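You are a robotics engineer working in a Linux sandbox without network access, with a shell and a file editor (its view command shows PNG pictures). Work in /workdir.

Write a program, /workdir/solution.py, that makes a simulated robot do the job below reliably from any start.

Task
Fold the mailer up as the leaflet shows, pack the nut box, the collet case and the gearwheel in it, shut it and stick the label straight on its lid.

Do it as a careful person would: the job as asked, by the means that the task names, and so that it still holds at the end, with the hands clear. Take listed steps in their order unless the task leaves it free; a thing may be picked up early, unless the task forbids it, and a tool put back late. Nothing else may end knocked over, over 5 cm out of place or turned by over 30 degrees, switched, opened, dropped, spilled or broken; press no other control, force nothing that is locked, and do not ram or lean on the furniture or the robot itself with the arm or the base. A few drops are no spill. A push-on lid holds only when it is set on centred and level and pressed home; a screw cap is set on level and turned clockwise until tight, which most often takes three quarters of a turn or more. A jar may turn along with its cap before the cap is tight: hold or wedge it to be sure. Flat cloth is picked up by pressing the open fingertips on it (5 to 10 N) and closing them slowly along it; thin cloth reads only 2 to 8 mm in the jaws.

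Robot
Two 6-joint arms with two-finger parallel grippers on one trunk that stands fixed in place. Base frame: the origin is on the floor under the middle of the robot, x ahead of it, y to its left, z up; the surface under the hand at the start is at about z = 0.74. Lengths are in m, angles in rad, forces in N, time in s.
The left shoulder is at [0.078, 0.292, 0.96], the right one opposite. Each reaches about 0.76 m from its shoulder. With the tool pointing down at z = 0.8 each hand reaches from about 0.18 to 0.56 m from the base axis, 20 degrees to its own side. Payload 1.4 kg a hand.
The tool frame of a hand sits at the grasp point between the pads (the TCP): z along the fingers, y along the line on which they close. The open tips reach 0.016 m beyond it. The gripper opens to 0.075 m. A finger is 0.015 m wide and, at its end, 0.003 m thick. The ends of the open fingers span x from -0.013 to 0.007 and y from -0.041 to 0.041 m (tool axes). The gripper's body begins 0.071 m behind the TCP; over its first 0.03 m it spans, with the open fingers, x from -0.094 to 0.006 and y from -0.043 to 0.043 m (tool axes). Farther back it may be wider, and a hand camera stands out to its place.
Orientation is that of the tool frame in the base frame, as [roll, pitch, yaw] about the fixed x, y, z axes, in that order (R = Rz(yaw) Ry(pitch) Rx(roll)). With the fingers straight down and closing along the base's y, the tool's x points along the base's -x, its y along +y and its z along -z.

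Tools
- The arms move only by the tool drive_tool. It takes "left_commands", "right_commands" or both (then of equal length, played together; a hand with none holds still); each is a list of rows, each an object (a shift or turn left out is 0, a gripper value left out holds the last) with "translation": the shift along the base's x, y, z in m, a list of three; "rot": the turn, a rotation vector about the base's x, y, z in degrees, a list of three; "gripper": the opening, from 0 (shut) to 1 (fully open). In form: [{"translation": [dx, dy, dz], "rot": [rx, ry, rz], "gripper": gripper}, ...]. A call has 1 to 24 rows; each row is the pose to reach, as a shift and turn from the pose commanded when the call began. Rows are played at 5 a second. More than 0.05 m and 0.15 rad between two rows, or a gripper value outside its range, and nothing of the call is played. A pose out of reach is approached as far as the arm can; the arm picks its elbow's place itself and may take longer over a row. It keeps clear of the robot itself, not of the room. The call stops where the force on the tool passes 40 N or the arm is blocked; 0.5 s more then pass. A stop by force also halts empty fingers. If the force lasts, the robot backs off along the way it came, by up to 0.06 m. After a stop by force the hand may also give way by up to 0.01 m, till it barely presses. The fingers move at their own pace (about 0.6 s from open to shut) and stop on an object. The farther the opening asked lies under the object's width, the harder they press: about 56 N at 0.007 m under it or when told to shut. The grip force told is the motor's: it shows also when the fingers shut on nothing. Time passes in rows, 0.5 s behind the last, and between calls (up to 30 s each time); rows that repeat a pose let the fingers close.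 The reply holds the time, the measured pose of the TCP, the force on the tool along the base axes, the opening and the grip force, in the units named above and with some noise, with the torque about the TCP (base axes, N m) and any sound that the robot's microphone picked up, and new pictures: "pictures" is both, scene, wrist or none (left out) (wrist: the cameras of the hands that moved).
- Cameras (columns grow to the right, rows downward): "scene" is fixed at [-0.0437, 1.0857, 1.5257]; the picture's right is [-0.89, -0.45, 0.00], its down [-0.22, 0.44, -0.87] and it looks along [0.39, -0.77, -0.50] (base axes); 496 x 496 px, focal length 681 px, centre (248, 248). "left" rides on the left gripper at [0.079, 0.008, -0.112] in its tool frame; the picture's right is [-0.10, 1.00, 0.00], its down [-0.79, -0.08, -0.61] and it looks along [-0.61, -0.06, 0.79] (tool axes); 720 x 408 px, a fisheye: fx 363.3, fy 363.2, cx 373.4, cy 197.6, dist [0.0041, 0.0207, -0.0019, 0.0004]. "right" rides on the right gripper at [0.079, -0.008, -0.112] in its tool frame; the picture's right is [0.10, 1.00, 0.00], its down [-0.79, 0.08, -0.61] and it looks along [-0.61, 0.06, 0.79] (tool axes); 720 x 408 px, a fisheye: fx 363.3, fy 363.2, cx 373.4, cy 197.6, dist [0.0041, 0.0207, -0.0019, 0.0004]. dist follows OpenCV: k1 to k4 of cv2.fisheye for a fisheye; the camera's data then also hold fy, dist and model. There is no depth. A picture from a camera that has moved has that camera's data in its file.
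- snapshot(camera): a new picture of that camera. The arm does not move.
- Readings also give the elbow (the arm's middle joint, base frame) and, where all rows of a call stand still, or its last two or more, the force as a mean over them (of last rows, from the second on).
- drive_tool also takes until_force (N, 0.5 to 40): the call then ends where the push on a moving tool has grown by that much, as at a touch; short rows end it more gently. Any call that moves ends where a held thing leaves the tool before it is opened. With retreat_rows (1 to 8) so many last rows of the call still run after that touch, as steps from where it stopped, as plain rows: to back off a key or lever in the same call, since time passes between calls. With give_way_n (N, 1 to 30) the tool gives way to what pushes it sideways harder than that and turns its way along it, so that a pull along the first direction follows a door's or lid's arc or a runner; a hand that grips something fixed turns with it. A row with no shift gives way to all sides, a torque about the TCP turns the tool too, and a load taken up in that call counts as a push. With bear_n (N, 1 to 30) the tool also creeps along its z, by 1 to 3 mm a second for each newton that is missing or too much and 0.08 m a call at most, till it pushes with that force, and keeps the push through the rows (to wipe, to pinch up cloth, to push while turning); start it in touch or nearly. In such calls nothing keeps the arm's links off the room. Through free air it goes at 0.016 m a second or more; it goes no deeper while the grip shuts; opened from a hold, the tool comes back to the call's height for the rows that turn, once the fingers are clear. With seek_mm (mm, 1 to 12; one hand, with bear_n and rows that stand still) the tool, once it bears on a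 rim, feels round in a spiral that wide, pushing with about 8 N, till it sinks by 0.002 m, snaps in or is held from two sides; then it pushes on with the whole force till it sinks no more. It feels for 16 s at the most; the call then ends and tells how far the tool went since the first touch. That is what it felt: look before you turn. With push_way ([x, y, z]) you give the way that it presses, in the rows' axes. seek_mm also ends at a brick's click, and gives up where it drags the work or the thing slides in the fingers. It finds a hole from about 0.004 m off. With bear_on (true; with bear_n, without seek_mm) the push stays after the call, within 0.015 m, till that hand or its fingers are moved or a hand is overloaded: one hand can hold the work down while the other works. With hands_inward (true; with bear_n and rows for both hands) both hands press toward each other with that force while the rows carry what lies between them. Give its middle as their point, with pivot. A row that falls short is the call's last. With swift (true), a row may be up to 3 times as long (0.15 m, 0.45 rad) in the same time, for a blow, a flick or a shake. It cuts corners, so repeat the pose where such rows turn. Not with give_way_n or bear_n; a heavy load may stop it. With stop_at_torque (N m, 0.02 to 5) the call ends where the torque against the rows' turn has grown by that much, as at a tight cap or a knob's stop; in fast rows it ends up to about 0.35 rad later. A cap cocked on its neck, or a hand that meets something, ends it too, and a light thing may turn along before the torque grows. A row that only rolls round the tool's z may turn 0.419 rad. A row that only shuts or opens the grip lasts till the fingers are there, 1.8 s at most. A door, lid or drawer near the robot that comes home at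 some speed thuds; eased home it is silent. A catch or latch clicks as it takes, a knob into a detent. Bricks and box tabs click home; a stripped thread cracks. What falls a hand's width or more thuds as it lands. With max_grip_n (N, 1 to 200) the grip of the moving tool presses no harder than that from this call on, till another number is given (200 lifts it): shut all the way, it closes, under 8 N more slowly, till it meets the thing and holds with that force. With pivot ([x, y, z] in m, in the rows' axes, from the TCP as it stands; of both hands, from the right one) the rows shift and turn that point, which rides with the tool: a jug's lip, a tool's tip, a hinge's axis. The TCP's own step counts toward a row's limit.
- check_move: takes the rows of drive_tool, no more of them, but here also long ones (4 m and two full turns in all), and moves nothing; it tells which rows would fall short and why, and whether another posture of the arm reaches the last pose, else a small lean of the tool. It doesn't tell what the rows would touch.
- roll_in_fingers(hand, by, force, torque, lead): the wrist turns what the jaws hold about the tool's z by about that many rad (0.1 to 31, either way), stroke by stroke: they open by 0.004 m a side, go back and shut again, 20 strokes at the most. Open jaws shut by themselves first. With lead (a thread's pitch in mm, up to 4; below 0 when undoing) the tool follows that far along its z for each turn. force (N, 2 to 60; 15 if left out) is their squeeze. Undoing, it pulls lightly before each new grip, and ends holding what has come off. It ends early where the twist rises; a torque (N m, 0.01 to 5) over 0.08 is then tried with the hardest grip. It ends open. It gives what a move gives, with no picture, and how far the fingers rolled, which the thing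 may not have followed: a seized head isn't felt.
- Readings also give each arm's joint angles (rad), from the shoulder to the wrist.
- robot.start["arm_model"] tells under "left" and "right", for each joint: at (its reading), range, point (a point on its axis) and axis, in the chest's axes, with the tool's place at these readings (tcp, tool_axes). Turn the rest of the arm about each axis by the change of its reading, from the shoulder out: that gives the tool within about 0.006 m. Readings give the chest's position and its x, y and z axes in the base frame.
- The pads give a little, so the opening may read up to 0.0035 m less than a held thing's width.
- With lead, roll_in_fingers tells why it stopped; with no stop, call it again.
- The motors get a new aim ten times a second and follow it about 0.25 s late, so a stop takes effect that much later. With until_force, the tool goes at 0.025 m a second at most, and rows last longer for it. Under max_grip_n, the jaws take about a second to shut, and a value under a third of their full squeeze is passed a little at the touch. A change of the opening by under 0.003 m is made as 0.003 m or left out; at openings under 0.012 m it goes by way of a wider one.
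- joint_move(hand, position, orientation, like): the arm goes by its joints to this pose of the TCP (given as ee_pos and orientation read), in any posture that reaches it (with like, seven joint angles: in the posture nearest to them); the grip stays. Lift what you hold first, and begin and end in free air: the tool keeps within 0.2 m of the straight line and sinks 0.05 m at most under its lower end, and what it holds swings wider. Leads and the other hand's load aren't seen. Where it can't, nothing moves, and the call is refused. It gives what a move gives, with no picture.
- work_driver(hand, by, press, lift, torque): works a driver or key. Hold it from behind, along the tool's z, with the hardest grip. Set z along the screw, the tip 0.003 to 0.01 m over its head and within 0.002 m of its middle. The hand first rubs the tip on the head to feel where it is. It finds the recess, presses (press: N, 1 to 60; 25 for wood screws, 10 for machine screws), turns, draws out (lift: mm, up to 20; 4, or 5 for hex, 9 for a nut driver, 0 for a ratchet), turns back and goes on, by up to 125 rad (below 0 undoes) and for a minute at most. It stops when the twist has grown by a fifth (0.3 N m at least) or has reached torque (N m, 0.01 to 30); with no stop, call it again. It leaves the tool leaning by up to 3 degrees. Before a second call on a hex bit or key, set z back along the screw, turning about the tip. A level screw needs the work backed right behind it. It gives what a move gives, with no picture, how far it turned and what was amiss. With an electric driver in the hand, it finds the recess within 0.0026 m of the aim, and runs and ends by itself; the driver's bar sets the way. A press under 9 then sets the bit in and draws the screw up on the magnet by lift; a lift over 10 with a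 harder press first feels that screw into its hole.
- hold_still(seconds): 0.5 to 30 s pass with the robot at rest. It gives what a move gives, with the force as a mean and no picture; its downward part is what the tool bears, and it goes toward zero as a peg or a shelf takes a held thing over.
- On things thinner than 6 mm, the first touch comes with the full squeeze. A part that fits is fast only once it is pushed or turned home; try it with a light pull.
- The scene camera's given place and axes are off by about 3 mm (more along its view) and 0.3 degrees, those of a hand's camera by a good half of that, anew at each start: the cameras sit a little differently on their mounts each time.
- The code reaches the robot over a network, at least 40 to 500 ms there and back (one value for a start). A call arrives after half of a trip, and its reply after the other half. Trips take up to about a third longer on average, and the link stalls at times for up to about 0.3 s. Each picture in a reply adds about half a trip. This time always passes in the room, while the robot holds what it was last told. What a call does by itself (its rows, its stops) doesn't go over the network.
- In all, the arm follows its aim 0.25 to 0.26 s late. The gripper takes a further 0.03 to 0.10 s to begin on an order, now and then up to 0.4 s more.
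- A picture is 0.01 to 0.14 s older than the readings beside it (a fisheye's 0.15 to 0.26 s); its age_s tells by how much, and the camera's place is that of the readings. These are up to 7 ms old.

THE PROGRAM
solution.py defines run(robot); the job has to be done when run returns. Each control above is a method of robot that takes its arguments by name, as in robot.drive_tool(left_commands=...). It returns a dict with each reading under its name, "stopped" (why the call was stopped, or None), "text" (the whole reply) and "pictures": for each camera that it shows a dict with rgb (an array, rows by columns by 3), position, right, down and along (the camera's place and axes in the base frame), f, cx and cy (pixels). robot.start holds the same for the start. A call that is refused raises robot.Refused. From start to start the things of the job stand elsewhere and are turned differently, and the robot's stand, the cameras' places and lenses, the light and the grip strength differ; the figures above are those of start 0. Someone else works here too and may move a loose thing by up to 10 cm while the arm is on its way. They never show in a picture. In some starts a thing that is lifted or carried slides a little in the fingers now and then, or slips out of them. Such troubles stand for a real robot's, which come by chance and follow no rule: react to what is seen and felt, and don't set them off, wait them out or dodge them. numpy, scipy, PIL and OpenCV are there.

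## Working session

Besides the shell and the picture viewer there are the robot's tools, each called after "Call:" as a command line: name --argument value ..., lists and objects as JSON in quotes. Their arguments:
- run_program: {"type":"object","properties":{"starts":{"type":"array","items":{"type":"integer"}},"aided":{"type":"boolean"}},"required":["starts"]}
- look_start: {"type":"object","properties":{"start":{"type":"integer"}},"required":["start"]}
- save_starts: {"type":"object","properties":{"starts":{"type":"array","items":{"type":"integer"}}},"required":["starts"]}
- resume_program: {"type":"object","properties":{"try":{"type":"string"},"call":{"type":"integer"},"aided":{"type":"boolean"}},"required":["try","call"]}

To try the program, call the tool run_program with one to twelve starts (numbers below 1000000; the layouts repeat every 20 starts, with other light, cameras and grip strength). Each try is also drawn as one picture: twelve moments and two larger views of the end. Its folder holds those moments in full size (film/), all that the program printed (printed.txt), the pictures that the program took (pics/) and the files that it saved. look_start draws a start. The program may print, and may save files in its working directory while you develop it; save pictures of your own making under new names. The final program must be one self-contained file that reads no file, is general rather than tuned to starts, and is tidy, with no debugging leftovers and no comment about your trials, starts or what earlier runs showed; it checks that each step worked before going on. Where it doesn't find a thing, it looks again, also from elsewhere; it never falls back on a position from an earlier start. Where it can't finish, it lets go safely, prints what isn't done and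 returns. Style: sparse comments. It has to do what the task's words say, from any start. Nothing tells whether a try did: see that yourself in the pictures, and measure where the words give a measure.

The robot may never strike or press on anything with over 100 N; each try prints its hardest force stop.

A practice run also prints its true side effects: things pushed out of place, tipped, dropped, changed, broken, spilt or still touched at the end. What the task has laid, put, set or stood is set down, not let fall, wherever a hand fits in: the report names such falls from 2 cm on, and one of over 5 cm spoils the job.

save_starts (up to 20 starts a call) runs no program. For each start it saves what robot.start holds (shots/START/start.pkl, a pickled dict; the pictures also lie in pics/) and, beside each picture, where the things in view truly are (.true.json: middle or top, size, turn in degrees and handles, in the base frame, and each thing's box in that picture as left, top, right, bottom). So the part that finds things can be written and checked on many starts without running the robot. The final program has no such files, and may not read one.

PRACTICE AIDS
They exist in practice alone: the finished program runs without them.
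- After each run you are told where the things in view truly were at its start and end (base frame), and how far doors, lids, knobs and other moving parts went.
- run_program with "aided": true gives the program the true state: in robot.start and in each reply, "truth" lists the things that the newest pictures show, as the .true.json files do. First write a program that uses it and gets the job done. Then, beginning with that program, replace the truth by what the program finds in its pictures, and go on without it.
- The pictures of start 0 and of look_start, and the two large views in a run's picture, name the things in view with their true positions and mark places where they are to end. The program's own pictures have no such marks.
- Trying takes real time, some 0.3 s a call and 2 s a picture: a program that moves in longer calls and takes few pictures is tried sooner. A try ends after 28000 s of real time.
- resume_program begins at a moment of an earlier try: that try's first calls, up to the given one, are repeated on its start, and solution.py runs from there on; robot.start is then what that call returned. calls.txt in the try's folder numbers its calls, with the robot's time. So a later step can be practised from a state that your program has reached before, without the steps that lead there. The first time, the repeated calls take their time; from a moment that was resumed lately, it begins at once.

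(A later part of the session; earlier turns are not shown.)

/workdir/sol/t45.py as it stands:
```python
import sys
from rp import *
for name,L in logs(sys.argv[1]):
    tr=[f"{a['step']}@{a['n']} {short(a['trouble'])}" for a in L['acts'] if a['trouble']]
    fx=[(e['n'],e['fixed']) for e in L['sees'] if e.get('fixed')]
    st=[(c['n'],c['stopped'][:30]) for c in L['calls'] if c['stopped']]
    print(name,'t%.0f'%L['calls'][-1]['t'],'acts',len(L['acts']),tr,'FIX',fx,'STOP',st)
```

Call:
run_program --starts '[80,84,85,87,91,93,94,99,82,90,86,97]' --aided true

```text
start 80: the program ran to its end; ended at 2275 s after 767 calls; force stops 0; side effects: none; picture: runs/129_start80/film.png
truly, at the start (base frame, m): mailer middle [0.42, -0.067, 0.741], turned -92.0 degrees; nut box middle [0.379, 0.254, 0.748], turned 179.0 degrees; mailer inside top [0.424, -0.067, 0.743], turned -92.0 degrees; collet case middle [0.407, 0.375, 0.748], turned -47.0 degrees; gearwheel middle [0.479, 0.252, 0.748], turned -157.0 degrees; label middle [0.61, -0.28, 0.806], turned -90.0 degrees; mailer right front ear middle [0.334, -0.166, 0.741], turned to -0.0 degrees (shut 90.0, open 0.0); mailer front wall middle [0.337, -0.064, 0.741], turned to 0.0 degrees (shut 90.0, open 0.0); mailer right outer wall middle [0.416, -0.183, 0.741], turned to -0.0 degrees (shut 90.0, open 0.0); mailer right wall top middle [0.414, -0.218, 0.741], turned to -0.0 degrees (shut 90.0, open 0.0); mailer left inner wall middle [0.427, 0.12, 0.741], turned to -0.0 degrees (shut 90.0, open 0.0); mailer left front ear middle [0.342, 0.039, 0.741], turned to -0.0 degrees (shut 90.0, open 0.0); mailer right inner wall middle [0.413, -0.253, 0.741], turned to -0.0 degrees (shut 90.0,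 open 0.0); mailer left wall top middle [0.426, 0.085, 0.741], turned to -0.0 degrees (shut 90.0, open 0.0); mailer right back ear middle [0.499, -0.172, 0.741], turned to 0.0 degrees (shut 90.0, open 0.0); leaflet middle [0.632, 0.309, 0.873], turned -88.0 degrees
truly, at the end (base frame, m): label middle [0.393, -0.043, 0.806], turned -87.0 degrees; mailer left wall top middle [0.389, 0.035, 0.807], turned to 89.6 degrees (shut 90.0, open 0.0); mailer right wall top middle [0.395, -0.125, 0.807], turned to 89.1 degrees (shut 90.0, open 0.0); mailer left outer wall middle [0.389, 0.039, 0.774], turned to 89.6 degrees (shut 90.0, open 0.0); mailer right outer wall middle [0.395, -0.128, 0.774], turned to 89.6 degrees (shut 90.0, open 0.0); mailer left inner wall middle [0.389, 0.032, 0.775], turned to 89.7 degrees (shut 90.0, open 0.0); mailer left lid wing middle [0.391, 0.025, 0.781], turned to 95.4 degrees (shut 90.0, open 0.0); mailer right inner wall middle [0.395, -0.121, 0.775], turned to 90.3 degrees (shut 90.0, open 0.0); mailer right lid wing middle [0.397, -0.116, 0.78], turned to 92.4 degrees (shut 90.0, open 0.0); mailer lid middle [0.392, -0.045, 0.804], turned to 91.5 degrees (shut 90.0, open 0.0); mailer front wall middle [0.34, -0.047, 0.774], turned to 89.2 degrees (shut 90.0, open 0.0); mailer tuck flap middle [0.343, -0.047, 0.773], turned to 88.1 degrees (shut 90.0, open 0.0); red gear guard middle [0.39, -0.585, 0.765], turned -90.0 degrees; motor module middle [0.29, -0.581, 0.766], turned -90.0 degrees; mailer back wall middle [0.443, -0.043, 0.774], turned to 91.2 degrees (shut 90.0, open 0.0); leaflet middle [0.632, 0.309, 0.873], turned -88.0 degrees
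truly, parts that move: mailer right front ear turns from 90 (shut) to 0 (open) degrees: -0 at the start, -24.4 to 134.2 on the way, 89.4 at the end; mailer front wall turns from 90 (shut) to 0 (open) degrees: 0 at the start, 0 to 145.3 on the way, 89.2 at the end; mailer right outer wall turns from 90 (shut) to 0 (open) degrees: -0 at the start, -0 to 90.4 on the way, 89.6 at the end; mailer right wall top turns from 90 (shut) to 0 (open) degrees: -0 at the start, -0 to 91.6 on the way, 89.1 at the end; mailer left inner wall turns from 90 (shut) to 0 (open) degrees: -0 at the start, -0 to 154.4 on the way, 89.7 at the end; mailer left front ear turns from 90 (shut) to 0 (open) degrees: -0 at the start, -24.4 to 142.6 on the way, 89.4 at the end; mailer right inner wall turns from 90 (shut) to 0 (open) degrees: -0 at the start, -0 to 154.2 on the way, 90.3 at the end; mailer left wall top turns from 90 (shut) to 0 (open) degrees: -0 at the start, -0.2 to 90.8 on the way, 89.6 at the end
finished t2275 troubles 2

start 84: the program ran to its end; ended at 2080 s after 758 calls; force stops 0; side effects: none; picture: runs/129_start84/film.png
truly, at the start (base frame, m): mailer middle [0.375, -0.136, 0.741], turned -94.0 degrees; nut box middle [0.405, 0.198, 0.748], turned -26.0 degrees; mailer inside top [0.379, -0.136, 0.743], turned -94.0 degrees; collet case middle [0.358, 0.394, 0.748], turned -111.0 degrees; gearwheel middle [0.28, 0.049, 0.748], turned -99.0 degrees; label middle [0.51, -0.33, 0.806], turned -90.0 degrees; mailer front wall middle [0.291, -0.129, 0.741], turned to 0.0 degrees (shut 90.0, open 0.0); mailer left front ear middle [0.3, -0.027, 0.741], turned to -0.0 degrees (shut 90.0, open 0.0); mailer right front ear middle [0.284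, -0.232, 0.741], turned to -0.0 degrees (shut 90.0, open 0.0); mailer left inner wall middle [0.389, 0.05, 0.741], turned to -0.0 degrees (shut 90.0, open 0.0); mailer left outer wall middle [0.383, -0.02, 0.741], turned to -0.0 degrees (shut 90.0, open 0.0); mailer right outer wall middle [0.366, -0.251, 0.741], turned to -0.0 degrees (shut 90.0, open 0.0); mailer left wall top middle [0.386, 0.016, 0.741], turned to -0.0 degrees (shut 90.0, open 0.0); mailer back wall middle [0.459, -0.142, 0.741], turned to -0.0 degrees (shut 90.0, open 0.0); mailer left back ear middle [0.465, -0.04, 0.741], turned to 0.0 degrees (shut 90.0, open 0.0); mailer right wall top middle [0.363, -0.287, 0.741], turned to -0.0 degrees (shut 90.0, open 0.0)
truly, at the end (base frame, m): label middle [0.394, -0.13, 0.806], turned -89.0 degrees; mailer left wall top middle [0.395, -0.052, 0.807], turned to 89.5 degrees (shut 90.0, open 0.0); mailer right wall top middle [0.397, -0.212, 0.807], turned to 88.6 degrees (shut 90.0, open 0.0); mailer left outer wall middle [0.395, -0.048, 0.774], turned to 89.6 degrees (shut 90.0, open 0.0); mailer right outer wall middle [0.397, -0.215, 0.774], turned to 89.6 degrees (shut 90.0, open 0.0); mailer left inner wall middle [0.395, -0.056, 0.775], turned to 89.9 degrees (shut 90.0, open 0.0); mailer right lid wing middle [0.398, -0.204, 0.78], turned to 89.8 degrees (shut 90.0, open 0.0); mailer right inner wall middle [0.397, -0.208, 0.775], turned to 90.7 degrees (shut 90.0, open 0.0); red gear guard middle [0.29, -0.635, 0.765], turned -90.0 degrees; leaflet middle [0.584, 0.262, 0.873], turned -91.0 degrees; mailer lid middle [0.396, -0.132, 0.804], turned to 91.5 degrees (shut 90.0, open 0.0); mailer front wall middle [0.344, -0.132, 0.774],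 turned to 89.2 degrees (shut 90.0, open 0.0); mailer tuck flap middle [0.347, -0.132, 0.773], turned to 88.1 degrees (shut 90.0, open 0.0); motor module middle [0.19, -0.631, 0.766], turned -90.0 degrees; mailer back wall middle [0.447, -0.131, 0.774], turned to 91.2 degrees (shut 90.0, open 0.0); spindle gear middle [0.4, -0.693, 0.767], turned 0.0 degrees
truly, parts that move: mailer front wall turns from 90 (shut) to 0 (open) degrees: 0 at the start, 0 to 142 on the way, 89.2 at the end; mailer left front ear turns from 90 (shut) to 0 (open) degrees: -0 at the start, -14.6 to 140.2 on the way, 89.4 at the end; mailer right front ear turns from 90 (shut) to 0 (open) degrees: -0 at the start, -15.2 to 135 on the way, 89.4 at the end; mailer left inner wall turns from 90 (shut) to 0 (open) degrees: -0 at the start, -0 to 154.4 on the way, 89.9 at the end; mailer left outer wall turns from 90 (shut) to 0 (open) degrees: -0 at the start, -0 to 90.4 on the way, 89.6 at the end; mailer right outer wall turns from 90 (shut) to 0 (open) degrees: -0 at the start, -0 to 90.4 on the way, 89.6 at the end; mailer left wall top turns from 90 (shut) to 0 (open) degrees: -0 at the start, -0.1 to 90.5 on the way, 89.5 at the end; mailer back wall turns from 90 (shut) to 0 (open) degrees: -0 at the start, -0 to 144.3 on the way, 91.2 at the end
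finished t2080 troubles 1

start 85: the program ran to its end; ended at 2160 s after 759 calls; force stops 0; side effects: none; picture: runs/129_start85/film.png
truly, at the start (base frame, m): mailer middle [0.337, 0.044, 0.741], turned -88.0 degrees; nut box middle [0.216, 0.332, 0.748], turned 170.0 degrees; mailer inside top [0.341, 0.044, 0.743], turned -88.0 degrees; collet case middle [0.333, 0.468, 0.748], turned 109.0 degrees; gearwheel middle [0.373, 0.391, 0.748], turned 47.0 degrees; label middle [0.46, -0.18, 0.806], turned -90.0 degrees; red gear guard middle [0.24, -0.485, 0.765], turned -90.0 degrees; spindle gear middle [0.35, -0.543, 0.767], turned 0.0 degrees; motor module middle [0.14, -0.481, 0.766], turned -90.0 degrees; mailer left inner wall middle [0.332, 0.23, 0.741], turned to -0.0 degrees (shut 90.0, open 0.0); mailer right inner wall middle [0.342, -0.143, 0.741], turned to -0.0 degrees (shut 90.0, open 0.0); mailer left wall top middle [0.333, 0.195, 0.741], turned to -0.0 degrees (shut 90.0, open 0.0); headstock middle [0.169, -0.575, 0.776], turned -90.0 degrees; mailer left front ear middle [0.252, 0.144, 0.741], turned to -0.0 degrees (shut 90.0, open 0.0); mailer right wall top middle [0.341, -0.108, 0.741], turned to -0.0 degrees (shut 90.0, open 0.0); mailer left outer wall middle [0.334, 0.159, 0.741], turned to -0.0 degrees (shut 90.0, open 0.0)
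truly, at the end (base frame, m): label middle [0.382, -0.008, 0.806], turned -87.0 degrees; mailer left wall top middle [0.38, 0.067, 0.807], turned to 89.0 degrees (shut 90.0, open 0.0); mailer right wall top middle [0.389, -0.093, 0.807], turned to 89.2 degrees (shut 90.0, open 0.0); mailer left outer wall middle [0.38, 0.071, 0.774], turned to 89.6 degrees (shut 90.0, open 0.0); red gear guard middle [0.24, -0.485, 0.765], turned -90.0 degrees; mailer right outer wall middle [0.389, -0.096, 0.774], turned to 89.6 degrees (shut 90.0, open 0.0); mailer left inner wall middle [0.38, 0.063, 0.775], turned to 90.4 degrees (shut 90.0, open 0.0); mailer left lid wing middle [0.382, 0.056, 0.781], turned to 96.8 degrees (shut 90.0, open 0.0); mailer right inner wall middle [0.388, -0.089, 0.775], turned to 90.2 degrees (shut 90.0, open 0.0); mailer right lid wing middle [0.39, -0.083, 0.78], turned to 93.0 degrees (shut 90.0, open 0.0); leaflet middle [0.534, 0.405, 0.873], turned -90.0 degrees; mailer lid middle [0.384, -0.013, 0.804], turned to 91.5 degrees (shut 90.0, open 0.0); motor module middle [0.14, -0.481, 0.766], turned -90.0 degrees; mailer front wall middle [0.332, -0.016, 0.774], turned to 89.2 degrees (shut 90.0, open 0.0); mailer tuck flap middle [0.335, -0.016, 0.773], turned to 88.1 degrees (shut 90.0, open 0.0); spindle gear middle [0.35, -0.543, 0.767], turned 0.0 degrees
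truly, parts that move: mailer left inner wall turns from 90 (shut) to 0 (open) degrees: -0 at the start, -0 to 154.3 on the way, 90.4 at the end; mailer right inner wall turns from 90 (shut) to 0 (open) degrees: -0 at the start, -0 to 154.3 on the way, 90.2 at the end; mailer left wall top turns from 90 (shut) to 0 (open) degrees: -0 at the start, -0.1 to 90.2 on the way, 89 at the end; mailer left front ear turns from 90 (shut) to 0 (open) degrees: -0 at the start, -20 to 139.8 on the way, 89.4 at the end; mailer right wall top turns from 90 (shut) to 0 (open) degrees: -0 at the start, -0 to 91.8 on the way, 89.2 at the end; mailer left outer wall turns from 90 (shut) to 0 (open) degrees: -0 at the start, -0.1 to 90.4 on the way, 89.6 at the end; mailer left back ear turns from 90 (shut) to 0 (open) degrees: 0 at the start, -20 to 147.7 on the way, 89.4 at the end; mailer right front ear turns from 90 (shut) to 0 (open) degrees: -0 at the start, -20 to 133.3 on the way, 89.4 at the end
finished t2160 troubles 0

start 87: the program ran to its end; ended at 2288 s after 788 calls; force stops 0; side effects: none; picture: runs/129_start87/film.png
truly, at the start (base frame, m): mailer middle [0.36, -0.035, 0.741], turned -87.0 degrees; nut box middle [0.326, 0.28, 0.748], turned -58.0 degrees; mailer inside top [0.364, -0.035, 0.743], turned -87.0 degrees; collet case middle [0.344, 0.466, 0.748], turned -45.0 degrees; gearwheel middle [0.241, 0.193, 0.748], turned -93.0 degrees; label middle [0.46, -0.23, 0.806], turned -90.0 degrees; red gear guard middle [0.24, -0.534, 0.765], turned -90.0 degrees; spindle gear middle [0.35, -0.593, 0.767], turned 0.0 degrees; mailer left inner wall middle [0.35, 0.151, 0.741], turned to -0.0 degrees (shut 90.0, open 0.0);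 mailer left wall top middle [0.352, 0.116, 0.741], turned to -0.0 degrees (shut 90.0, open 0.0); motor module middle [0.14, -0.531, 0.766], turned -90.0 degrees; mailer left front ear middle [0.272, 0.063, 0.741], turned to -0.0 degrees (shut 90.0, open 0.0); mailer left outer wall middle [0.354, 0.08, 0.741], turned to -0.0 degrees (shut 90.0, open 0.0); mailer right inner wall middle [0.369, -0.222, 0.741], turned to -0.0 degrees (shut 90.0, open 0.0); mailer right wall top middle [0.368, -0.187, 0.741], turned to -0.0 degrees (shut 90.0, open 0.0); headstock middle [0.17, -0.625, 0.776], turned -90.0 degrees
truly, at the end (base frame, m): label middle [0.389, -0.064, 0.806], turned -91.0 degrees; mailer left wall top middle [0.387, 0.015, 0.807], turned to 89.4 degrees (shut 90.0, open 0.0); mailer right wall top middle [0.388, -0.145, 0.807], turned to 88.6 degrees (shut 90.0, open 0.0); mailer left outer wall middle [0.387, 0.019, 0.774], turned to 89.6 degrees (shut 90.0, open 0.0); red gear guard middle [0.24, -0.534, 0.765], turned -90.0 degrees; mailer right outer wall middle [0.388, -0.149, 0.774], turned to 89.6 degrees (shut 90.0, open 0.0); mailer left inner wall middle [0.387, 0.011, 0.775], turned to 89.9 degrees (shut 90.0, open 0.0); mailer left lid wing middle [0.389, 0.005, 0.78], turned to 94.7 degrees (shut 90.0, open 0.0); mailer right lid wing middle [0.39, -0.137, 0.78], turned to 89.1 degrees (shut 90.0, open 0.0); mailer right inner wall middle [0.388, -0.141, 0.775], turned to 90.7 degrees (shut 90.0, open 0.0); leaflet middle [0.534, 0.355, 0.873], turned -90.0 degrees; mailer lid middle [0.388, -0.065, 0.804], turned to 91.5 degrees (shut 90.0, open 0.0); mailer front wall middle [0.336, -0.066, 0.774], turned to 89.2 degrees (shut 90.0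, open 0.0); spindle gear middle [0.35, -0.593, 0.767], turned 0.0 degrees; mailer tuck flap middle [0.339, -0.065, 0.773], turned to 88.1 degrees (shut 90.0, open 0.0); motor module middle [0.14, -0.531, 0.766], turned -90.0 degrees
truly, parts that move: mailer left inner wall turns from 90 (shut) to 0 (open) degrees: -0 at the start, -0 to 154.6 on the way, 89.9 at the end; mailer left wall top turns from 90 (shut) to 0 (open) degrees: -0 at the start, -0.9 to 90.7 on the way, 89.4 at the end; mailer left front ear turns from 90 (shut) to 0 (open) degrees: -0 at the start, -18.2 to 138.7 on the way, 89.4 at the end; mailer left outer wall turns from 90 (shut) to 0 (open) degrees: -0 at the start, -0 to 90.4 on the way, 89.6 at the end; mailer right inner wall turns from 90 (shut) to 0 (open) degrees: -0 at the start, -0 to 154.4 on the way, 90.7 at the end; mailer right wall top turns from 90 (shut) to 0 (open) degrees: -0 at the start, -0 to 91.4 on the way, 88.6 at the end; mailer right front ear turns from 90 (shut) to 0 (open) degrees: -0 at the start, -18.3 to 133.9 on the way, 89.4 at the end; mailer right outer wall turns from 90 (shut) to 0 (open) degrees: -0 at the start, -0 to 90.4 on the way, 89.6 at the end
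finished t2287 troubles 3

start 91: the program ran to its end; ended at 1906 s after 754 calls; force stops 0; side effects: none; picture: runs/129_start91/film.png
truly, at the start (base frame, m): mailer middle [0.41, -0.096, 0.741], turned -97.0 degrees; nut box middle [0.317, 0.192, 0.748], turned -30.0 degrees; mailer inside top [0.414, -0.096, 0.743], turned -97.0 degrees; collet case middle [0.416, 0.357, 0.748], turned 88.0 degrees; gearwheel middle [0.32, 0.088, 0.748], turned -29.0 degrees; label middle [0.56, -0.33, 0.806], turned -90.0 degrees; mailer front wall middle [0.327, -0.086, 0.741], turned to 0.0 degrees (shut 90.0, open 0.0); mailer right front ear middle [0.316, -0.188, 0.741], turned to -0.0 degrees (shut 90.0, open 0.0); mailer left front ear middle [0.34, 0.016, 0.741], turned to -0.0 degrees (shut 90.0, open 0.0); mailer left inner wall middle [0.432, 0.09, 0.741], turned to -0.0 degrees (shut 90.0, open 0.0); mailer left wall top middle [0.428, 0.055, 0.741], turned to -0.0 degrees (shut 90.0, open 0.0); mailer left outer wall middle [0.424, 0.02, 0.741], turned to -0.0 degrees (shut 90.0, open 0.0); mailer right outer wall middle [0.397, -0.211, 0.741], turned to -0.0 degrees (shut 90.0, open 0.0); mailer right wall top middle [0.393, -0.247, 0.741], turned to -0.0 degrees (shut 90.0, open 0.0); mailer back wall middle [0.494, -0.105, 0.741], turned to -0.0 degrees (shut 90.0, open 0.0); mailer right back ear middle [0.48, -0.207, 0.741], turned to 0.0 degrees (shut 90.0, open 0.0)
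truly, at the end (base frame, m): label middle [0.38, -0.104, 0.806], turned -90.0 degrees; mailer left wall top middle [0.378, -0.026, 0.807], turned to 82.7 degrees (shut 90.0, open 0.0); mailer right wall top middle [0.38, -0.187, 0.807], turned to 88.7 degrees (shut 90.0, open 0.0); mailer left outer wall middle [0.378, -0.023, 0.774], turned to 89.6 degrees (shut 90.0, open 0.0); mailer right outer wall middle [0.38, -0.19, 0.774], turned to 89.6 degrees (shut 90.0, open 0.0); mailer left inner wall middle [0.378, -0.03, 0.776], turned to 96.6 degrees (shut 90.0, open 0.0); mailer right lid wing middle [0.381, -0.179, 0.78], turned to 89.5 degrees (shut 90.0, open 0.0); mailer right inner wall middle [0.38, -0.183, 0.775], turned to 90.7 degrees (shut 90.0, open 0.0); red gear guard middle [0.34, -0.635, 0.765], turned -90.0 degrees; mailer lid middle [0.379, -0.107, 0.804], turned to 91.5 degrees (shut 90.0, open 0.0); mailer front wall middle [0.327, -0.107, 0.774], turned to 89.2 degrees (shut 90.0, open 0.0); mailer tuck flap middle [0.33, -0.107, 0.773], turned to 88.1 degrees (shut 90.0, open 0.0); motor module middle [0.24, -0.631, 0.766], turned -90.0 degrees; mailer back wall middle [0.43, -0.106, 0.774], turned to 91.2 degrees (shut 90.0, open 0.0); leaflet middle [0.62, 0.256, 0.873], turned -89.0 degrees; headstock middle [0.269, -0.725, 0.776], turned -90.0 degrees
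truly, parts that move: mailer front wall turns from 90 (shut) to 0 (open) degrees: 0 at the start, 0 to 145.3 on the way, 89.2 at the end; mailer right front ear turns from 90 (shut) to 0 (open) degrees: -0 at the start, -24.3 to 135.5 on the way, 89.4 at the end; mailer left front ear turns from 90 (shut) to 0 (open) degrees: -0 at the start, -24.4 to 136.8 on the way, 89.4 at the end; mailer left inner wall turns from 90 (shut) to 0 (open) degrees: -0 at the start, -0 to 154.7 on the way, 96.6 at the end; mailer left wall top turns from 90 (shut) to 0 (open) degrees: -0 at the start, -1.2 to 83.9 on the way, 82.7 at the end; mailer left outer wall turns from 90 (shut) to 0 (open) degrees: -0 at the start, -0 to 90.4 on the way, 89.6 at the end; mailer right outer wall turns from 90 (shut) to 0 (open) degrees: -0 at the start, -0.2 to 90.4 on the way, 89.6 at the end; mailer right wall top turns from 90 (shut) to 0 (open) degrees: -0 at the start, -0.8 to 91.7 on the way, 88.7 at the end
finished t1906 troubles 0

start 93: the program ran to its end; ended at 1983 s after 749 calls; force stops 0; side effects: none; picture: runs/129_start93/film.png
truly, at the start (base frame, m): mailer middle [0.369, -0.182, 0.741], turned -73.0 degrees; nut box middle [0.381, 0.227, 0.748], turned -13.0 degrees; mailer inside top [0.373, -0.181, 0.743], turned -73.0 degrees; collet case middle [0.452, 0.144, 0.748], turned 104.0 degrees; gearwheel middle [0.428, 0.311, 0.748], turned -2.0 degrees; label middle [0.56, -0.38, 0.806], turned -90.0 degrees; mailer left front ear middle [0.26, -0.109, 0.741], turned to -0.0 degrees (shut 90.0, open 0.0); mailer left outer wall middle [0.335, -0.072, 0.741], turned to -0.0 degrees (shut 90.0, open 0.0); mailer front wall middle [0.29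, -0.207, 0.741], turned to 0.0 degrees (shut 90.0, open 0.0); mailer left wall top middle [0.324, -0.037, 0.741], turned to -0.0 degrees (shut 90.0, open 0.0); mailer left inner wall middle [0.314, -0.004, 0.741], turned to -0.0 degrees (shut 90.0, open 0.0); mailer left back ear middle [0.418, -0.06, 0.741], turned to 0.0 degrees (shut 90.0, open 0.0); mailer back wall middle [0.45, -0.158, 0.741], turned to -0.0 degrees (shut 90.0, open 0.0); mailer right front ear middle [0.321, -0.305, 0.741], turned to -0.0 degrees (shut 90.0, open 0.0); mailer right outer wall middle [0.404, -0.293, 0.741], turned to -0.0 degrees (shut 90.0, open 0.0); mailer left lid wing middle [0.5, -0.042, 0.741], turned to 0.0 degrees (shut 90.0, open 0.0)
truly, at the end (base frame, m): mailer middle [0.386, -0.161, 0.741], turned -88.0 degrees; label middle [0.385, -0.156, 0.806], turned -86.0 degrees; mailer left wall top middle [0.383, -0.081, 0.807], turned to 88.2 degrees (shut 90.0, open 0.0); mailer right wall top middle [0.389, -0.241, 0.807], turned to 89.1 degrees (shut 90.0, open 0.0); mailer left front ear middle [0.354, -0.082, 0.773], turned to 89.4 degrees (shut 90.0, open 0.0); mailer right outer wall middle [0.389, -0.245, 0.774], turned to 89.6 degrees (shut 90.0, open 0.0); mailer left outer wall middle [0.383, -0.078, 0.774], turned to 89.6 degrees (shut 90.0, open 0.0); mailer right lid wing middle [0.39, -0.234, 0.78], turned to 89.1 degrees (shut 90.0, open 0.0); mailer right inner wall middle [0.388, -0.238, 0.775], turned to 90.2 degrees (shut 90.0, open 0.0); mailer left inner wall middle [0.383, -0.085, 0.775], turned to 91.2 degrees (shut 90.0, open 0.0); mailer left lid wing middle [0.385, -0.09, 0.78], turned to 91.9 degrees (shut 90.0, open 0.0); red gear guard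 middle [0.34, -0.685, 0.765], turned -90.0 degrees; mailer lid middle [0.386, -0.161, 0.804], turned to 91.5 degrees (shut 90.0, open 0.0); mailer front wall middle [0.334, -0.163, 0.774], turned to 89.2 degrees (shut 90.0, open 0.0); mailer tuck flap middle [0.337, -0.163, 0.773], turned to 88.1 degrees (shut 90.0, open 0.0); motor module middle [0.24, -0.681, 0.766], turned -90.0 degrees
truly, parts that move: mailer left front ear turns from 90 (shut) to 0 (open) degrees: -0 at the start, -23.5 to 143.1 on the way, 89.4 at the end; mailer left outer wall turns from 90 (shut) to 0 (open) degrees: -0 at the start, -0 to 90.4 on the way, 89.6 at the end; mailer front wall turns from 90 (shut) to 0 (open) degrees: 0 at the start, -0.1 to 144.9 on the way, 89.2 at the end; mailer left wall top turns from 90 (shut) to 0 (open) degrees: -0 at the start, -1 to 89.5 on the way, 88.2 at the end; mailer left inner wall turns from 90 (shut) to 0 (open) degrees: -0 at the start, -0.1 to 154.7 on the way, 91.2 at the end; mailer left back ear turns from 90 (shut) to 0 (open) degrees: 0 at the start, -12.2 to 147.4 on the way, 89.4 at the end; mailer back wall turns from 90 (shut) to 0 (open) degrees: -0 at the start, -0 to 142.1 on the way, 91.2 at the end; mailer right front ear turns from 90 (shut) to 0 (open) degrees: -0 at the start, -23.4 to 133.2 on the way, 89.4 at the end
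finished t1983 troubles 0

start 94: the program ran to its end; ended at 1901 s after 762 calls; force stops 0; side effects: none; picture: runs/129_start94/film.png
truly, at the start (base frame, m): mailer middle [0.4, -0.089, 0.741], turned -108.0 degrees; nut box middle [0.391, 0.203, 0.748], turned 142.0 degrees; mailer inside top [0.403, -0.09, 0.743], turned -108.0 degrees; collet case middle [0.435, 0.286, 0.748], turned 78.0 degrees; gearwheel middle [0.397, 0.403, 0.748], turned 139.0 degrees; label middle [0.61, -0.28, 0.806], turned -90.0 degrees; motor module middle [0.29, -0.581, 0.766], turned -90.0 degrees; red gear guard middle [0.39, -0.585, 0.765], turned -90.0 degrees; mailer right inner wall middle [0.341, -0.266, 0.741], turned to -0.0 degrees (shut 90.0, open 0.0); mailer left inner wall middle [0.459, 0.089, 0.741], turned to -0.0 degrees (shut 90.0, open 0.0); mailer left front ear middle [0.354, 0.035, 0.741], turned to -0.0 degrees (shut 90.0, open 0.0); headstock middle [0.319, -0.675, 0.776], turned -90.0 degrees; mailer right wall top middle [0.352, -0.233, 0.741], turned to -0.0 degrees (shut 90.0, open 0.0); mailer left wall top middle [0.448, 0.055, 0.741], turned to -0.0 degrees (shut 90.0, open 0.0); mailer left outer wall middle [0.436, 0.021, 0.741], turned to -0.0 degrees (shut 90.0, open 0.0); mailer right outer wall middle [0.363, -0.199, 0.741], turned to -0.0 degrees (shut 90.0, open 0.0)
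truly, at the end (base frame, m): label middle [0.392, -0.043, 0.806], turned -88.0 degrees; mailer left wall top middle [0.388, 0.032, 0.807], turned to 89.7 degrees (shut 90.0, open 0.0); mailer right wall top middle [0.395, -0.128, 0.807], turned to 89.4 degrees (shut 90.0, open 0.0); mailer left outer wall middle [0.388, 0.035, 0.774], turned to 89.6 degrees (shut 90.0, open 0.0); mailer right outer wall middle [0.395, -0.132, 0.774], turned to 89.6 degrees (shut 90.0, open 0.0); mailer left inner wall middle [0.388, 0.028, 0.775], turned to 89.6 degrees (shut 90.0, open 0.0); mailer left lid wing middle [0.39, 0.022, 0.78], turned to 93.5 degrees (shut 90.0, open 0.0); mailer right lid wing middle [0.396, -0.12, 0.78], turned to 89.9 degrees (shut 90.0, open 0.0); mailer right inner wall middle [0.394, -0.125, 0.775], turned to 90.0 degrees (shut 90.0, open 0.0); mailer lid middle [0.392, -0.048, 0.804], turned to 91.5 degrees (shut 90.0, open 0.0); red gear guard middle [0.39, -0.585, 0.765], turned -90.0 degrees; mailer front wall middle [0.34, -0.05, 0.774], turned to 89.2 degrees (shut 90.0, open 0.0); mailer tuck flap middle [0.343, -0.05, 0.773], turned to 88.1 degrees (shut 90.0, open 0.0); motor module middle [0.29, -0.581, 0.766], turned -90.0 degrees; mailer back wall middle [0.442, -0.046, 0.774], turned to 91.2 degrees (shut 90.0, open 0.0); leaflet middle [0.63, 0.304, 0.873], turned -88.0 degrees
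truly, parts that move: mailer right inner wall turns from 90 (shut) to 0 (open) degrees: -0 at the start, -0.1 to 154.2 on the way, 90 at the end; mailer left inner wall turns from 90 (shut) to 0 (open) degrees: -0 at the start, -0 to 154.6 on the way, 89.6 at the end; mailer left front ear turns from 90 (shut) to 0 (open) degrees: -0 at the start, -21.4 to 143.3 on the way, 89.4 at the end; mailer right wall top turns from 90 (shut) to 0 (open) degrees: -0 at the start, -0.1 to 91.3 on the way, 89.4 at the end; mailer left wall top turns from 90 (shut) to 0 (open) degrees: -0 at the start, -0.9 to 91 on the way, 89.7 at the end; mailer left outer wall turns from 90 (shut) to 0 (open) degrees: -0 at the start, -0 to 90.4 on the way, 89.6 at the end; mailer right outer wall turns from 90 (shut) to 0 (open) degrees: -0 at the start, -0 to 90.4 on the way, 89.6 at the end; mailer right front ear turns from 90 (shut) to 0 (open) degrees: -0 at the start, -21.3 to 135.6 on the way, 89.4 at the end
finished t1901 troubles 0

start 99: the program ran to its end; ended at 1935 s after 710 calls; force stops 0; side effects: none; picture: runs/129_start99/film.png
truly, at the start (base frame, m): mailer middle [0.408, -0.125, 0.741], turned -93.0 degrees; nut box middle [0.47, 0.229, 0.748], turned -7.0 degrees; mailer inside top [0.412, -0.125, 0.743], turned -93.0 degrees; collet case middle [0.367, 0.186, 0.748], turned -90.0 degrees; gearwheel middle [0.328, 0.327, 0.748], turned 47.0 degrees; label middle [0.56, -0.33, 0.806], turned -90.0 degrees; mailer front wall middle [0.324, -0.121, 0.741], turned to 0.0 degrees (shut 90.0, open 0.0); mailer right front ear middle [0.32, -0.223, 0.741], turned to -0.0 degrees (shut 90.0, open 0.0); mailer left inner wall middle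 [0.418, 0.061, 0.741], turned to -0.0 degrees (shut 90.0, open 0.0); mailer right outer wall middle [0.401, -0.241, 0.741], turned to -0.0 degrees (shut 90.0, open 0.0); mailer left front ear middle [0.331, -0.018, 0.741], turned to -0.0 degrees (shut 90.0, open 0.0); mailer left wall top middle [0.416, 0.026, 0.741], turned to -0.0 degrees (shut 90.0, open 0.0); mailer right wall top middle [0.399, -0.277, 0.741], turned to -0.0 degrees (shut 90.0, open 0.0); mailer left outer wall middle [0.414, -0.009, 0.741], turned to -0.0 degrees (shut 90.0, open 0.0); mailer right inner wall middle [0.397, -0.312, 0.741], turned to -0.0 degrees (shut 90.0, open 0.0); mailer back wall middle [0.492, -0.13, 0.741], turned to -0.0 degrees (shut 90.0, open 0.0)
truly, at the end (base frame, m): label middle [0.388, -0.109, 0.806], turned -89.0 degrees; mailer left wall top middle [0.386, -0.031, 0.807], turned to 87.1 degrees (shut 90.0, open 0.0); mailer right wall top middle [0.388, -0.192, 0.807], turned to 89.0 degrees (shut 90.0, open 0.0); mailer left outer wall middle [0.386, -0.028, 0.774], turned to 89.6 degrees (shut 90.0, open 0.0); mailer right outer wall middle [0.388, -0.195, 0.774], turned to 89.6 degrees (shut 90.0, open 0.0); mailer left inner wall middle [0.386, -0.035, 0.775], turned to 92.3 degrees (shut 90.0, open 0.0); mailer right lid wing middle [0.39, -0.184, 0.78], turned to 89.1 degrees (shut 90.0, open 0.0); mailer right inner wall middle [0.388, -0.188, 0.775], turned to 90.4 degrees (shut 90.0, open 0.0); red gear guard middle [0.34, -0.634, 0.765], turned -90.0 degrees; mailer lid middle [0.387, -0.112, 0.804], turned to 91.5 degrees (shut 90.0, open 0.0); mailer front wall middle [0.335, -0.112, 0.774], turned to 89.2 degrees (shut 90.0, open 0.0); motor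 module middle [0.24, -0.631, 0.766], turned -90.0 degrees; mailer tuck flap middle [0.338, -0.112, 0.773], turned to 88.1 degrees (shut 90.0, open 0.0); mailer back wall middle [0.438, -0.111, 0.774], turned to 91.2 degrees (shut 90.0, open 0.0); leaflet middle [0.634, 0.255, 0.873], turned -90.0 degrees; headstock middle [0.27, -0.725, 0.776], turned -90.0 degrees
truly, parts that move: mailer front wall turns from 90 (shut) to 0 (open) degrees: 0 at the start, 0 to 142.5 on the way, 89.2 at the end; mailer right front ear turns from 90 (shut) to 0 (open) degrees: -0 at the start, -16.9 to 134 on the way, 89.4 at the end; mailer left inner wall turns from 90 (shut) to 0 (open) degrees: -0 at the start, -0 to 154.3 on the way, 92.3 at the end; mailer right outer wall turns from 90 (shut) to 0 (open) degrees: -0 at the start, -0 to 90.4 on the way, 89.6 at the end; mailer left front ear turns from 90 (shut) to 0 (open) degrees: -0 at the start, -16.8 to 138.3 on the way, 89.4 at the end; mailer left wall top turns from 90 (shut) to 0 (open) degrees: -0 at the start, -0.1 to 88.1 on the way, 87.1 at the end; mailer right wall top turns from 90 (shut) to 0 (open) degrees: -0 at the start, -0 to 91.3 on the way, 89 at the end; mailer left outer wall turns from 90 (shut) to 0 (open) degrees: -0 at the start, -0 to 90.4 on the way, 89.6 at the end
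finished t1935 troubles 0

start 82: the program ran to its end; ended at 2192 s after 847 calls; force stops 0; side effects: none; picture: runs/129_start82/film.png
truly, at the start (base frame, m): mailer middle [0.296, -0.203, 0.741], turned -60.0 degrees; nut box middle [0.288, 0.187, 0.748], turned -130.0 degrees; mailer inside top [0.299, -0.201, 0.743], turned -60.0 degrees; collet case middle [0.292, 0.31, 0.748], turned -179.0 degrees; gearwheel middle [0.255, 0.098, 0.748], turned 174.0 degrees; label middle [0.46, -0.38, 0.806], turned -90.0 degrees; leaflet middle [0.498, 0.211, 0.873], turned -91.0 degrees; mailer right outer wall middle [0.354, -0.303, 0.741], turned to -0.0 degrees (shut 90.0, open 0.0); mailer right back ear middle [0.418, -0.25, 0.741], turned to 0.0 degrees (shut 90.0, open 0.0); mailer right wall top middle [0.372, -0.334, 0.741], turned to -0.0 degrees (shut 90.0, open 0.0); mailer back wall middle [0.368, -0.161, 0.741], turned to -0.0 degrees (shut 90.0, open 0.0); mailer left lid wing middle [0.391, -0.037, 0.741], turned to 0.0 degrees (shut 90.0, open 0.0); mailer right front ear middle [0.276, -0.333, 0.741], turned to -0.0 degrees (shut 90.0, open 0.0); mailer front wall middle [0.223, -0.245, 0.741], turned to 0.0 degrees (shut 90.0, open 0.0); mailer right inner wall middle [0.389, -0.365, 0.741], turned to -0.0 degrees (shut 90.0, open 0.0); mailer left back ear middle [0.315, -0.073, 0.741], turned to 0.0 degrees (shut 90.0, open 0.0)
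truly, at the end (base frame, m): mailer middle [0.394, -0.217, 0.741], turned -88.0 degrees; label middle [0.394, -0.215, 0.806], turned -87.0 degrees; mailer left wall top middle [0.391, -0.136, 0.807], turned to 89.2 degrees (shut 90.0, open 0.0); mailer right wall top middle [0.397, -0.297, 0.807], turned to 88.9 degrees (shut 90.0, open 0.0); mailer left front ear middle [0.361, -0.138, 0.773], turned to 89.4 degrees (shut 90.0, open 0.0); mailer left outer wall middle [0.391, -0.133, 0.774], turned to 89.6 degrees (shut 90.0, open 0.0); mailer right outer wall middle [0.397, -0.3, 0.774], turned to 89.6 degrees (shut 90.0, open 0.0); mailer left lid wing middle [0.393, -0.145, 0.78], turned to 91.0 degrees (shut 90.0, open 0.0); mailer left inner wall middle [0.391, -0.14, 0.775], turned to 90.1 degrees (shut 90.0, open 0.0); red gear guard middle [0.24, -0.685, 0.765], turned -90.0 degrees; mailer right lid wing middle [0.398, -0.289, 0.78], turned to 89.1 degrees (shut 90.0, open 0.0); mailer right inner wall middle [0.397, -0.293, 0.775], turned to 90.4 degrees (shut 90.0, open 0.0); leaflet middle [0.514, 0.219, 0.873], turned -87.0 degrees; mailer lid middle [0.394, -0.217, 0.804], turned to 91.5 degrees (shut 90.0, open 0.0); spindle gear middle [0.35, -0.743, 0.767], turned 0.0 degrees; mailer front wall middle [0.342, -0.219, 0.774], turned to 89.2 degrees (shut 90.0, open 0.0)
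truly, parts that move: mailer right outer wall turns from 90 (shut) to 0 (open) degrees: -0 at the start, -0 to 90.4 on the way, 89.6 at the end; mailer right back ear turns from 90 (shut) to 0 (open) degrees: 0 at the start, -13.8 to 141.6 on the way, 89.4 at the end; mailer right wall top turns from 90 (shut) to 0 (open) degrees: -0 at the start, -0 to 91.4 on the way, 88.9 at the end; mailer back wall turns from 90 (shut) to 0 (open) degrees: -0 at the start, -0 to 142.9 on the way, 91.2 at the end; mailer left lid wing turns from 90 (shut) to 0 (open) degrees: 0 at the start, 0 to 155.9 on the way, 91 at the end; mailer right front ear turns from 90 (shut) to 0 (open) degrees: -0 at the start, -10.4 to 135.4 on the way, 89.4 at the end; mailer front wall turns from 90 (shut) to 0 (open) degrees: 0 at the start, 0 to 139.7 on the way, 89.2 at the end; mailer right inner wall turns from 90 (shut) to 0 (open) degrees: -0 at the start, -0 to 154.2 on the way, 90.4 at the end
finished t2192 troubles 0

start 90: the program ran to its end; ended at 2381 s after 920 calls; force stops 0; side effects: none; picture: runs/129_start90/film.png
truly, at the start (base frame, m): mailer middle [0.282, 0.015, 0.741], turned -116.0 degrees; nut box middle [0.24, 0.485, 0.748], turned -72.0 degrees; mailer inside top [0.286, 0.013, 0.743], turned -116.0 degrees; collet case middle [0.284, 0.281, 0.748], turned -121.0 degrees; gearwheel middle [0.379, 0.378, 0.748], turned 174.0 degrees; label middle [0.46, -0.23, 0.806], turned -90.0 degrees; mailer back wall middle [0.358, -0.023, 0.741], turned to -0.0 degrees (shut 90.0, open 0.0); mailer right outer wall middle [0.231, -0.089, 0.741], turned to -0.0 degrees (shut 90.0, open 0.0); mailer front wall middle [0.207, 0.052, 0.741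], turned to 0.0 degrees (shut 90.0, open 0.0); mailer right back ear middle [0.311, -0.114, 0.741], turned to 0.0 degrees (shut 90.0, open 0.0); mailer right front ear middle [0.163, -0.041, 0.741], turned to -0.0 degrees (shut 90.0, open 0.0); mailer right wall top middle [0.215, -0.122, 0.741], turned to -0.0 degrees (shut 90.0, open 0.0); mailer left outer wall middle [0.333, 0.119, 0.741], turned to -0.0 degrees (shut 90.0, open 0.0); mailer left back ear middle [0.402, 0.07, 0.741], turned to 0.0 degrees (shut 90.0, open 0.0); mailer right inner wall middle [0.2, -0.153, 0.741], turned to -0.0 degrees (shut 90.0, open 0.0); mailer lid middle [0.432, -0.059, 0.741], turned to -0.0 degrees (shut 90.0, open 0.0)
truly, at the end (base frame, m): label middle [0.391, -0.055, 0.806], turned -88.0 degrees; mailer left wall top middle [0.39, 0.019, 0.807], turned to 89.6 degrees (shut 90.0, open 0.0); mailer right wall top middle [0.395, -0.142, 0.807], turned to 89.6 degrees (shut 90.0, open 0.0); mailer left outer wall middle [0.39, 0.022, 0.774], turned to 89.6 degrees (shut 90.0, open 0.0); mailer right outer wall middle [0.395, -0.145, 0.774], turned to 89.6 degrees (shut 90.0, open 0.0); mailer left inner wall middle [0.39, 0.015, 0.775], turned to 89.7 degrees (shut 90.0, open 0.0); mailer left lid wing middle [0.392, 0.009, 0.78], turned to 93.7 degrees (shut 90.0, open 0.0); mailer right inner wall middle [0.394, -0.138, 0.775], turned to 89.8 degrees (shut 90.0, open 0.0); mailer right lid wing middle [0.396, -0.132, 0.78], turned to 93.6 degrees (shut 90.0, open 0.0); red gear guard middle [0.24, -0.535, 0.765], turned -90.0 degrees; leaflet middle [0.536, 0.361, 0.873], turned -88.0 degrees; mailer lid middle [0.392, -0.062, 0.804], turned to 91.5 degrees (shut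 90.0, open 0.0); mailer front wall middle [0.34, -0.063, 0.774], turned to 89.2 degrees (shut 90.0, open 0.0); spindle gear middle [0.35, -0.593, 0.767], turned 0.0 degrees; mailer tuck flap middle [0.343, -0.063, 0.773], turned to 88.1 degrees (shut 90.0, open 0.0); motor module middle [0.14, -0.531, 0.766], turned -90.0 degrees
truly, parts that move: mailer back wall turns from 90 (shut) to 0 (open) degrees: -0 at the start, -0 to 142.2 on the way, 91.2 at the end; mailer right outer wall turns from 90 (shut) to 0 (open) degrees: -0 at the start, -0 to 90.4 on the way, 89.6 at the end; mailer front wall turns from 90 (shut) to 0 (open) degrees: 0 at the start, 0 to 144.6 on the way, 89.2 at the end; mailer right back ear turns from 90 (shut) to 0 (open) degrees: 0 at the start, -12.5 to 147.5 on the way, 89.4 at the end; mailer right front ear turns from 90 (shut) to 0 (open) degrees: -0 at the start, -22.4 to 135.4 on the way, 89.4 at the end; mailer right wall top turns from 90 (shut) to 0 (open) degrees: -0 at the start, -0.3 to 91.8 on the way, 89.6 at the end; mailer left outer wall turns from 90 (shut) to 0 (open) degrees: -0 at the start, -0 to 90.4 on the way, 89.6 at the end; mailer left back ear turns from 90 (shut) to 0 (open) degrees: 0 at the start, -12.5 to 143.7 on the way, 89.4 at the end
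finished t2381 troubles 4

start 86: the program ran to its end; ended at 1879 s after 711 calls; force stops 0; side effects: none; picture: runs/129_start86/film.png
truly, at the start (base frame, m): mailer middle [0.452, -0.025, 0.741], turned -99.0 degrees; nut box middle [0.471, 0.337, 0.748], turned 110.0 degrees; mailer inside top [0.456, -0.025, 0.743], turned -99.0 degrees; collet case middle [0.377, 0.195, 0.748], turned -77.0 degrees; gearwheel middle [0.388, 0.279, 0.748], turned 157.0 degrees; label middle [0.61, -0.28, 0.806], turned -90.0 degrees; motor module middle [0.29, -0.581, 0.766], turned -90.0 degrees; red gear guard middle [0.39, -0.584, 0.765], turned -90.0 degrees; mailer left front ear middle [0.386, 0.089, 0.741], turned to -0.0 degrees (shut 90.0, open 0.0); mailer left inner wall middle [0.48, 0.16, 0.741], turned to -0.0 degrees (shut 90.0, open 0.0); mailer left wall top middle [0.475, 0.125, 0.741], turned to -0.0 degrees (shut 90.0, open 0.0); mailer left outer wall middle [0.47, 0.09, 0.741], turned to -0.0 degrees (shut 90.0, open 0.0); headstock middle [0.32, -0.675, 0.776], turned -90.0 degrees; mailer front wall middle [0.369, -0.012, 0.741], turned to 0.0 degrees (shut 90.0, open 0.0); mailer right inner wall middle [0.423, -0.209, 0.741], turned to -0.0 degrees (shut 90.0, open 0.0); mailer left back ear middle [0.549, 0.064, 0.741], turned to 0.0 degrees (shut 90.0, open 0.0)
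truly, at the end (base frame, m): label middle [0.384, -0.044, 0.806], turned -89.0 degrees; mailer left wall top middle [0.382, 0.034, 0.807], turned to 89.8 degrees (shut 90.0, open 0.0); mailer right wall top middle [0.386, -0.127, 0.807], turned to 88.8 degrees (shut 90.0, open 0.0); mailer left outer wall middle [0.382, 0.037, 0.774], turned to 89.6 degrees (shut 90.0, open 0.0); mailer right outer wall middle [0.386, -0.13, 0.774], turned to 89.6 degrees (shut 90.0, open 0.0); mailer left lid wing middle [0.384, 0.025, 0.78], turned to 91.6 degrees (shut 90.0, open 0.0); mailer left inner wall middle [0.382, 0.03, 0.775], turned to 89.6 degrees (shut 90.0, open 0.0); mailer right lid wing middle [0.387, -0.118, 0.78], turned to 91.5 degrees (shut 90.0, open 0.0); mailer right inner wall middle [0.385, -0.123, 0.775], turned to 90.5 degrees (shut 90.0, open 0.0); mailer lid middle [0.384, -0.047, 0.804], turned to 91.5 degrees (shut 90.0, open 0.0); mailer front wall middle [0.332, -0.048, 0.774], turned to 89.2 degrees (shut 90.0, open 0.0); mailer tuck flap middle [0.335, -0.048, 0.773], turned to 88.1 degrees (shut 90.0, open 0.0); red gear guard middle [0.39, -0.584, 0.765], turned -90.0 degrees; motor module middle [0.29, -0.581, 0.766], turned -90.0 degrees; mailer back wall middle [0.435, -0.045, 0.774], turned to 91.2 degrees (shut 90.0, open 0.0); leaflet middle [0.666, 0.301, 0.873], turned -89.0 degrees
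truly, parts that move: mailer left front ear turns from 90 (shut) to 0 (open) degrees: -0 at the start, -17.8 to 143.3 on the way, 89.4 at the end; mailer left inner wall turns from 90 (shut) to 0 (open) degrees: -0 at the start, -0 to 154.4 on the way, 89.6 at the end; mailer left wall top turns from 90 (shut) to 0 (open) degrees: -0 at the start, -0.1 to 91.2 on the way, 89.8 at the end; mailer left outer wall turns from 90 (shut) to 0 (open) degrees: -0 at the start, -0 to 90.4 on the way, 89.6 at the end; mailer front wall turns from 90 (shut) to 0 (open) degrees: 0 at the start, 0 to 142.9 on the way, 89.2 at the end; mailer right inner wall turns from 90 (shut) to 0 (open) degrees: -0 at the start, -0 to 154.1 on the way, 90.5 at the end; mailer left back ear turns from 90 (shut) to 0 (open) degrees: 0 at the start, -10.8 to 145.3 on the way, 89.4 at the end; mailer right wall top turns from 90 (shut) to 0 (open) degrees: -0 at the start, -0 to 91.3 on the way, 88.8 at the end
finished t1878 troubles 0

start 97: the program ran to its end; ended at 1264 s after 429 calls; force stops 1, the hardest at 40 N; side effects: spares box front is still touched; spares box right inner is still touched; picture: runs/129_start97/film.png
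truly, at the start (base frame, m): mailer middle [0.286, -0.083, 0.741], turned -90.0 degrees; nut box middle [0.355, 0.318, 0.748], turned -62.0 degrees; mailer inside top [0.29, -0.083, 0.743], turned -90.0 degrees; collet case middle [0.208, 0.142, 0.748], turned -105.0 degrees; gearwheel middle [0.31, 0.182, 0.748], turned -172.0 degrees; label middle [0.46, -0.33, 0.806], turned -90.0 degrees; mailer left inner wall middle [0.287, 0.103, 0.741], turned to -0.0 degrees (shut 90.0, open 0.0); mailer back wall middle [0.37, -0.084, 0.741], turned to -0.0 degrees (shut 90.0, open 0.0); mailer left wall top middle [0.287, 0.068, 0.741], turned to -0.0 degrees (shut 90.0, open 0.0); mailer left outer wall middle [0.287, 0.033, 0.741], turned to -0.0 degrees (shut 90.0, open 0.0); mailer right back ear middle [0.368, -0.186, 0.741], turned to 0.0 degrees (shut 90.0, open 0.0); mailer right outer wall middle [0.285, -0.199, 0.741], turned to -0.0 degrees (shut 90.0, open 0.0); mailer front wall middle [0.203, -0.083, 0.741], turned to 0.0 degrees (shut 90.0, open 0.0); mailer left back ear middle [0.369, 0.019, 0.741], turned to 0.0 degrees (shut 90.0, open 0.0); mailer lid middle [0.453, -0.084, 0.741], turned to -0.0 degrees (shut 90.0, open 0.0); mailer right wall top middle [0.285, -0.235, 0.741], turned to -0.0 degrees (shut 90.0, open 0.0)
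truly, at the end (base frame, m): mailer middle [0.367, -0.319, 0.894], turned -164.0 degrees; nut box middle [0.355, 0.318, 0.748], turned -62.0 degrees; mailer inside top [0.368, -0.323, 0.893], turned -164.0 degrees; collet case middle [0.253, 0.312, 0.748], turned -69.0 degrees; gearwheel middle [0.249, 0.229, 0.748], turned 178.0 degrees; label middle [0.475, -0.381, 0.744], turned -91.0 degrees; mailer front wall middle [0.351, -0.279, 0.955], turned to 56.4 degrees (shut 90.0, open 0.0); mailer right front ear middle [0.252, -0.306, 0.946], turned to -2.8 degrees (shut 90.0, open 0.0); mailer right outer wall middle [0.256, -0.345, 0.877], turned to -17.1 degrees (shut 90.0, open 0.0); mailer left front ear middle [0.448, -0.249, 0.962], turned to -5.3 degrees (shut 90.0, open 0.0); mailer right wall top middle [0.223, -0.348, 0.865], turned to -22.3 degrees (shut 90.0, open 0.0); mailer back wall middle [0.39, -0.391, 0.87], turned to 41.2 degrees (shut 90.0, open 0.0); mailer right back ear middle [0.291, -0.417, 0.861], turned to -3.0 degrees (shut 90.0, open 0.0); mailer left outer wall middle [0.478, -0.287, 0.904], turned to 0.5 degrees (shut 90.0, open 0.0); mailer right inner wall middle [0.197, -0.341, 0.843], turned to -4.8 degrees (shut 90.0, open 0.0); mailer left back ear middle [0.487, -0.361, 0.881], turned to 8.2 degrees (shut 90.0, open 0.0)
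truly, parts that move: mailer left inner wall turns from 90 (shut) to 0 (open) degrees: -0 at the start, -0.1 to 4.9 on the way, 0.7 at the end; mailer back wall turns from 90 (shut) to 0 (open) degrees: -0 at the start, -0 to 144.4 on the way, 41.2 at the end; mailer left wall top turns from 90 (shut) to 0 (open) degrees: -0 at the start, -0.2 to 5.6 on the way, 3.6 at the end; mailer left outer wall turns from 90 (shut) to 0 (open) degrees: -0 at the start, -2.8 to 11.5 on the way, 0.5 at the end; mailer right back ear turns from 90 (shut) to 0 (open) degrees: 0 at the start, -18.1 to 1.9 on the way, -3 at the end; mailer right outer wall turns from 90 (shut) to 0 (open) degrees: -0 at the start, -35.3 to 14.6 on the way, -17.1 at the end; mailer front wall turns from 90 (shut) to 0 (open) degrees: 0 at the start, 0 to 144.1 on the way, 56.4 at the end; mailer left back ear turns from 90 (shut) to 0 (open) degrees: 0 at the start, -11.6 to 14.2 on the way, 8.2 at the end
NOT DONE folding the right back ear in t1263 troubles 5
```

```bash
cd /workdir/sol; export OMP_NUM_THREADS=1 OPENBLAS_NUM_THREADS=1; python3 t45.py 129 | sed 's/STOP.*//' | cut -c1-330
```

```text
129_start80 t2275 acts 36 ['11@479 the collet case is not in the fingers @pick:1414.check_grip:1418 n489', '12@529 the gearwheel has been moved @pack:1830.pick:1406 n535'] FIX [] 
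129_start82 t2192 acts 36 [] FIX [] 
129_start84 t2080 acts 36 ['1@32 the gearwheel has been moved @park:1452.pick:1406 n36'] FIX [] 
129_start85 t2160 acts 36 [] FIX [] 
129_start86 t1878 acts 34 [] FIX [] 
129_start87 t2287 acts 38 ['1@33 the gearwheel is no longer there @park:1452.pick:1403 n41', '1@49 the gearwheel is no longer there @park:1452.pick:1403 n55', '1@63 the gearwheel is no longer there @park:1452.pick:1403 n69'] FIX [] 
129_start90 t2381 acts 40 ['11@536 the collet case has been moved @pack:1830.pick:1406 n543', '11@574 the collet case is not in the fingers @put_in:1838.check_grip:1418 n594', '11@604 the collet case is not in the fingers @pick:1414.check_grip:1418 n620', '11@652 the collet case is not in the fingers @put_in:1838.check_grip:1418
129_start91 t1906 acts 38 [] FIX [] 
129_start93 t1983 acts 34 [] FIX [] 
129_start94 t1901 acts 36 [] FIX [] 
129_start97 t1263 acts 13 ['4@216 stopped in row 6 (right ..; the commanded pose is now the me @bring_to:1474.hold_front:1550 n225', '4@248 the mailer cannot be made out @fold_ear:1715.look:1055 n271', '4@294 the mailer cannot be made out @fold_ear:1715.look:1055 n316', '4@339 the mailer cannot be made out @fold_ear:1715.look:10
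129_start99 t1935 acts 34 [] FIX [] 
```

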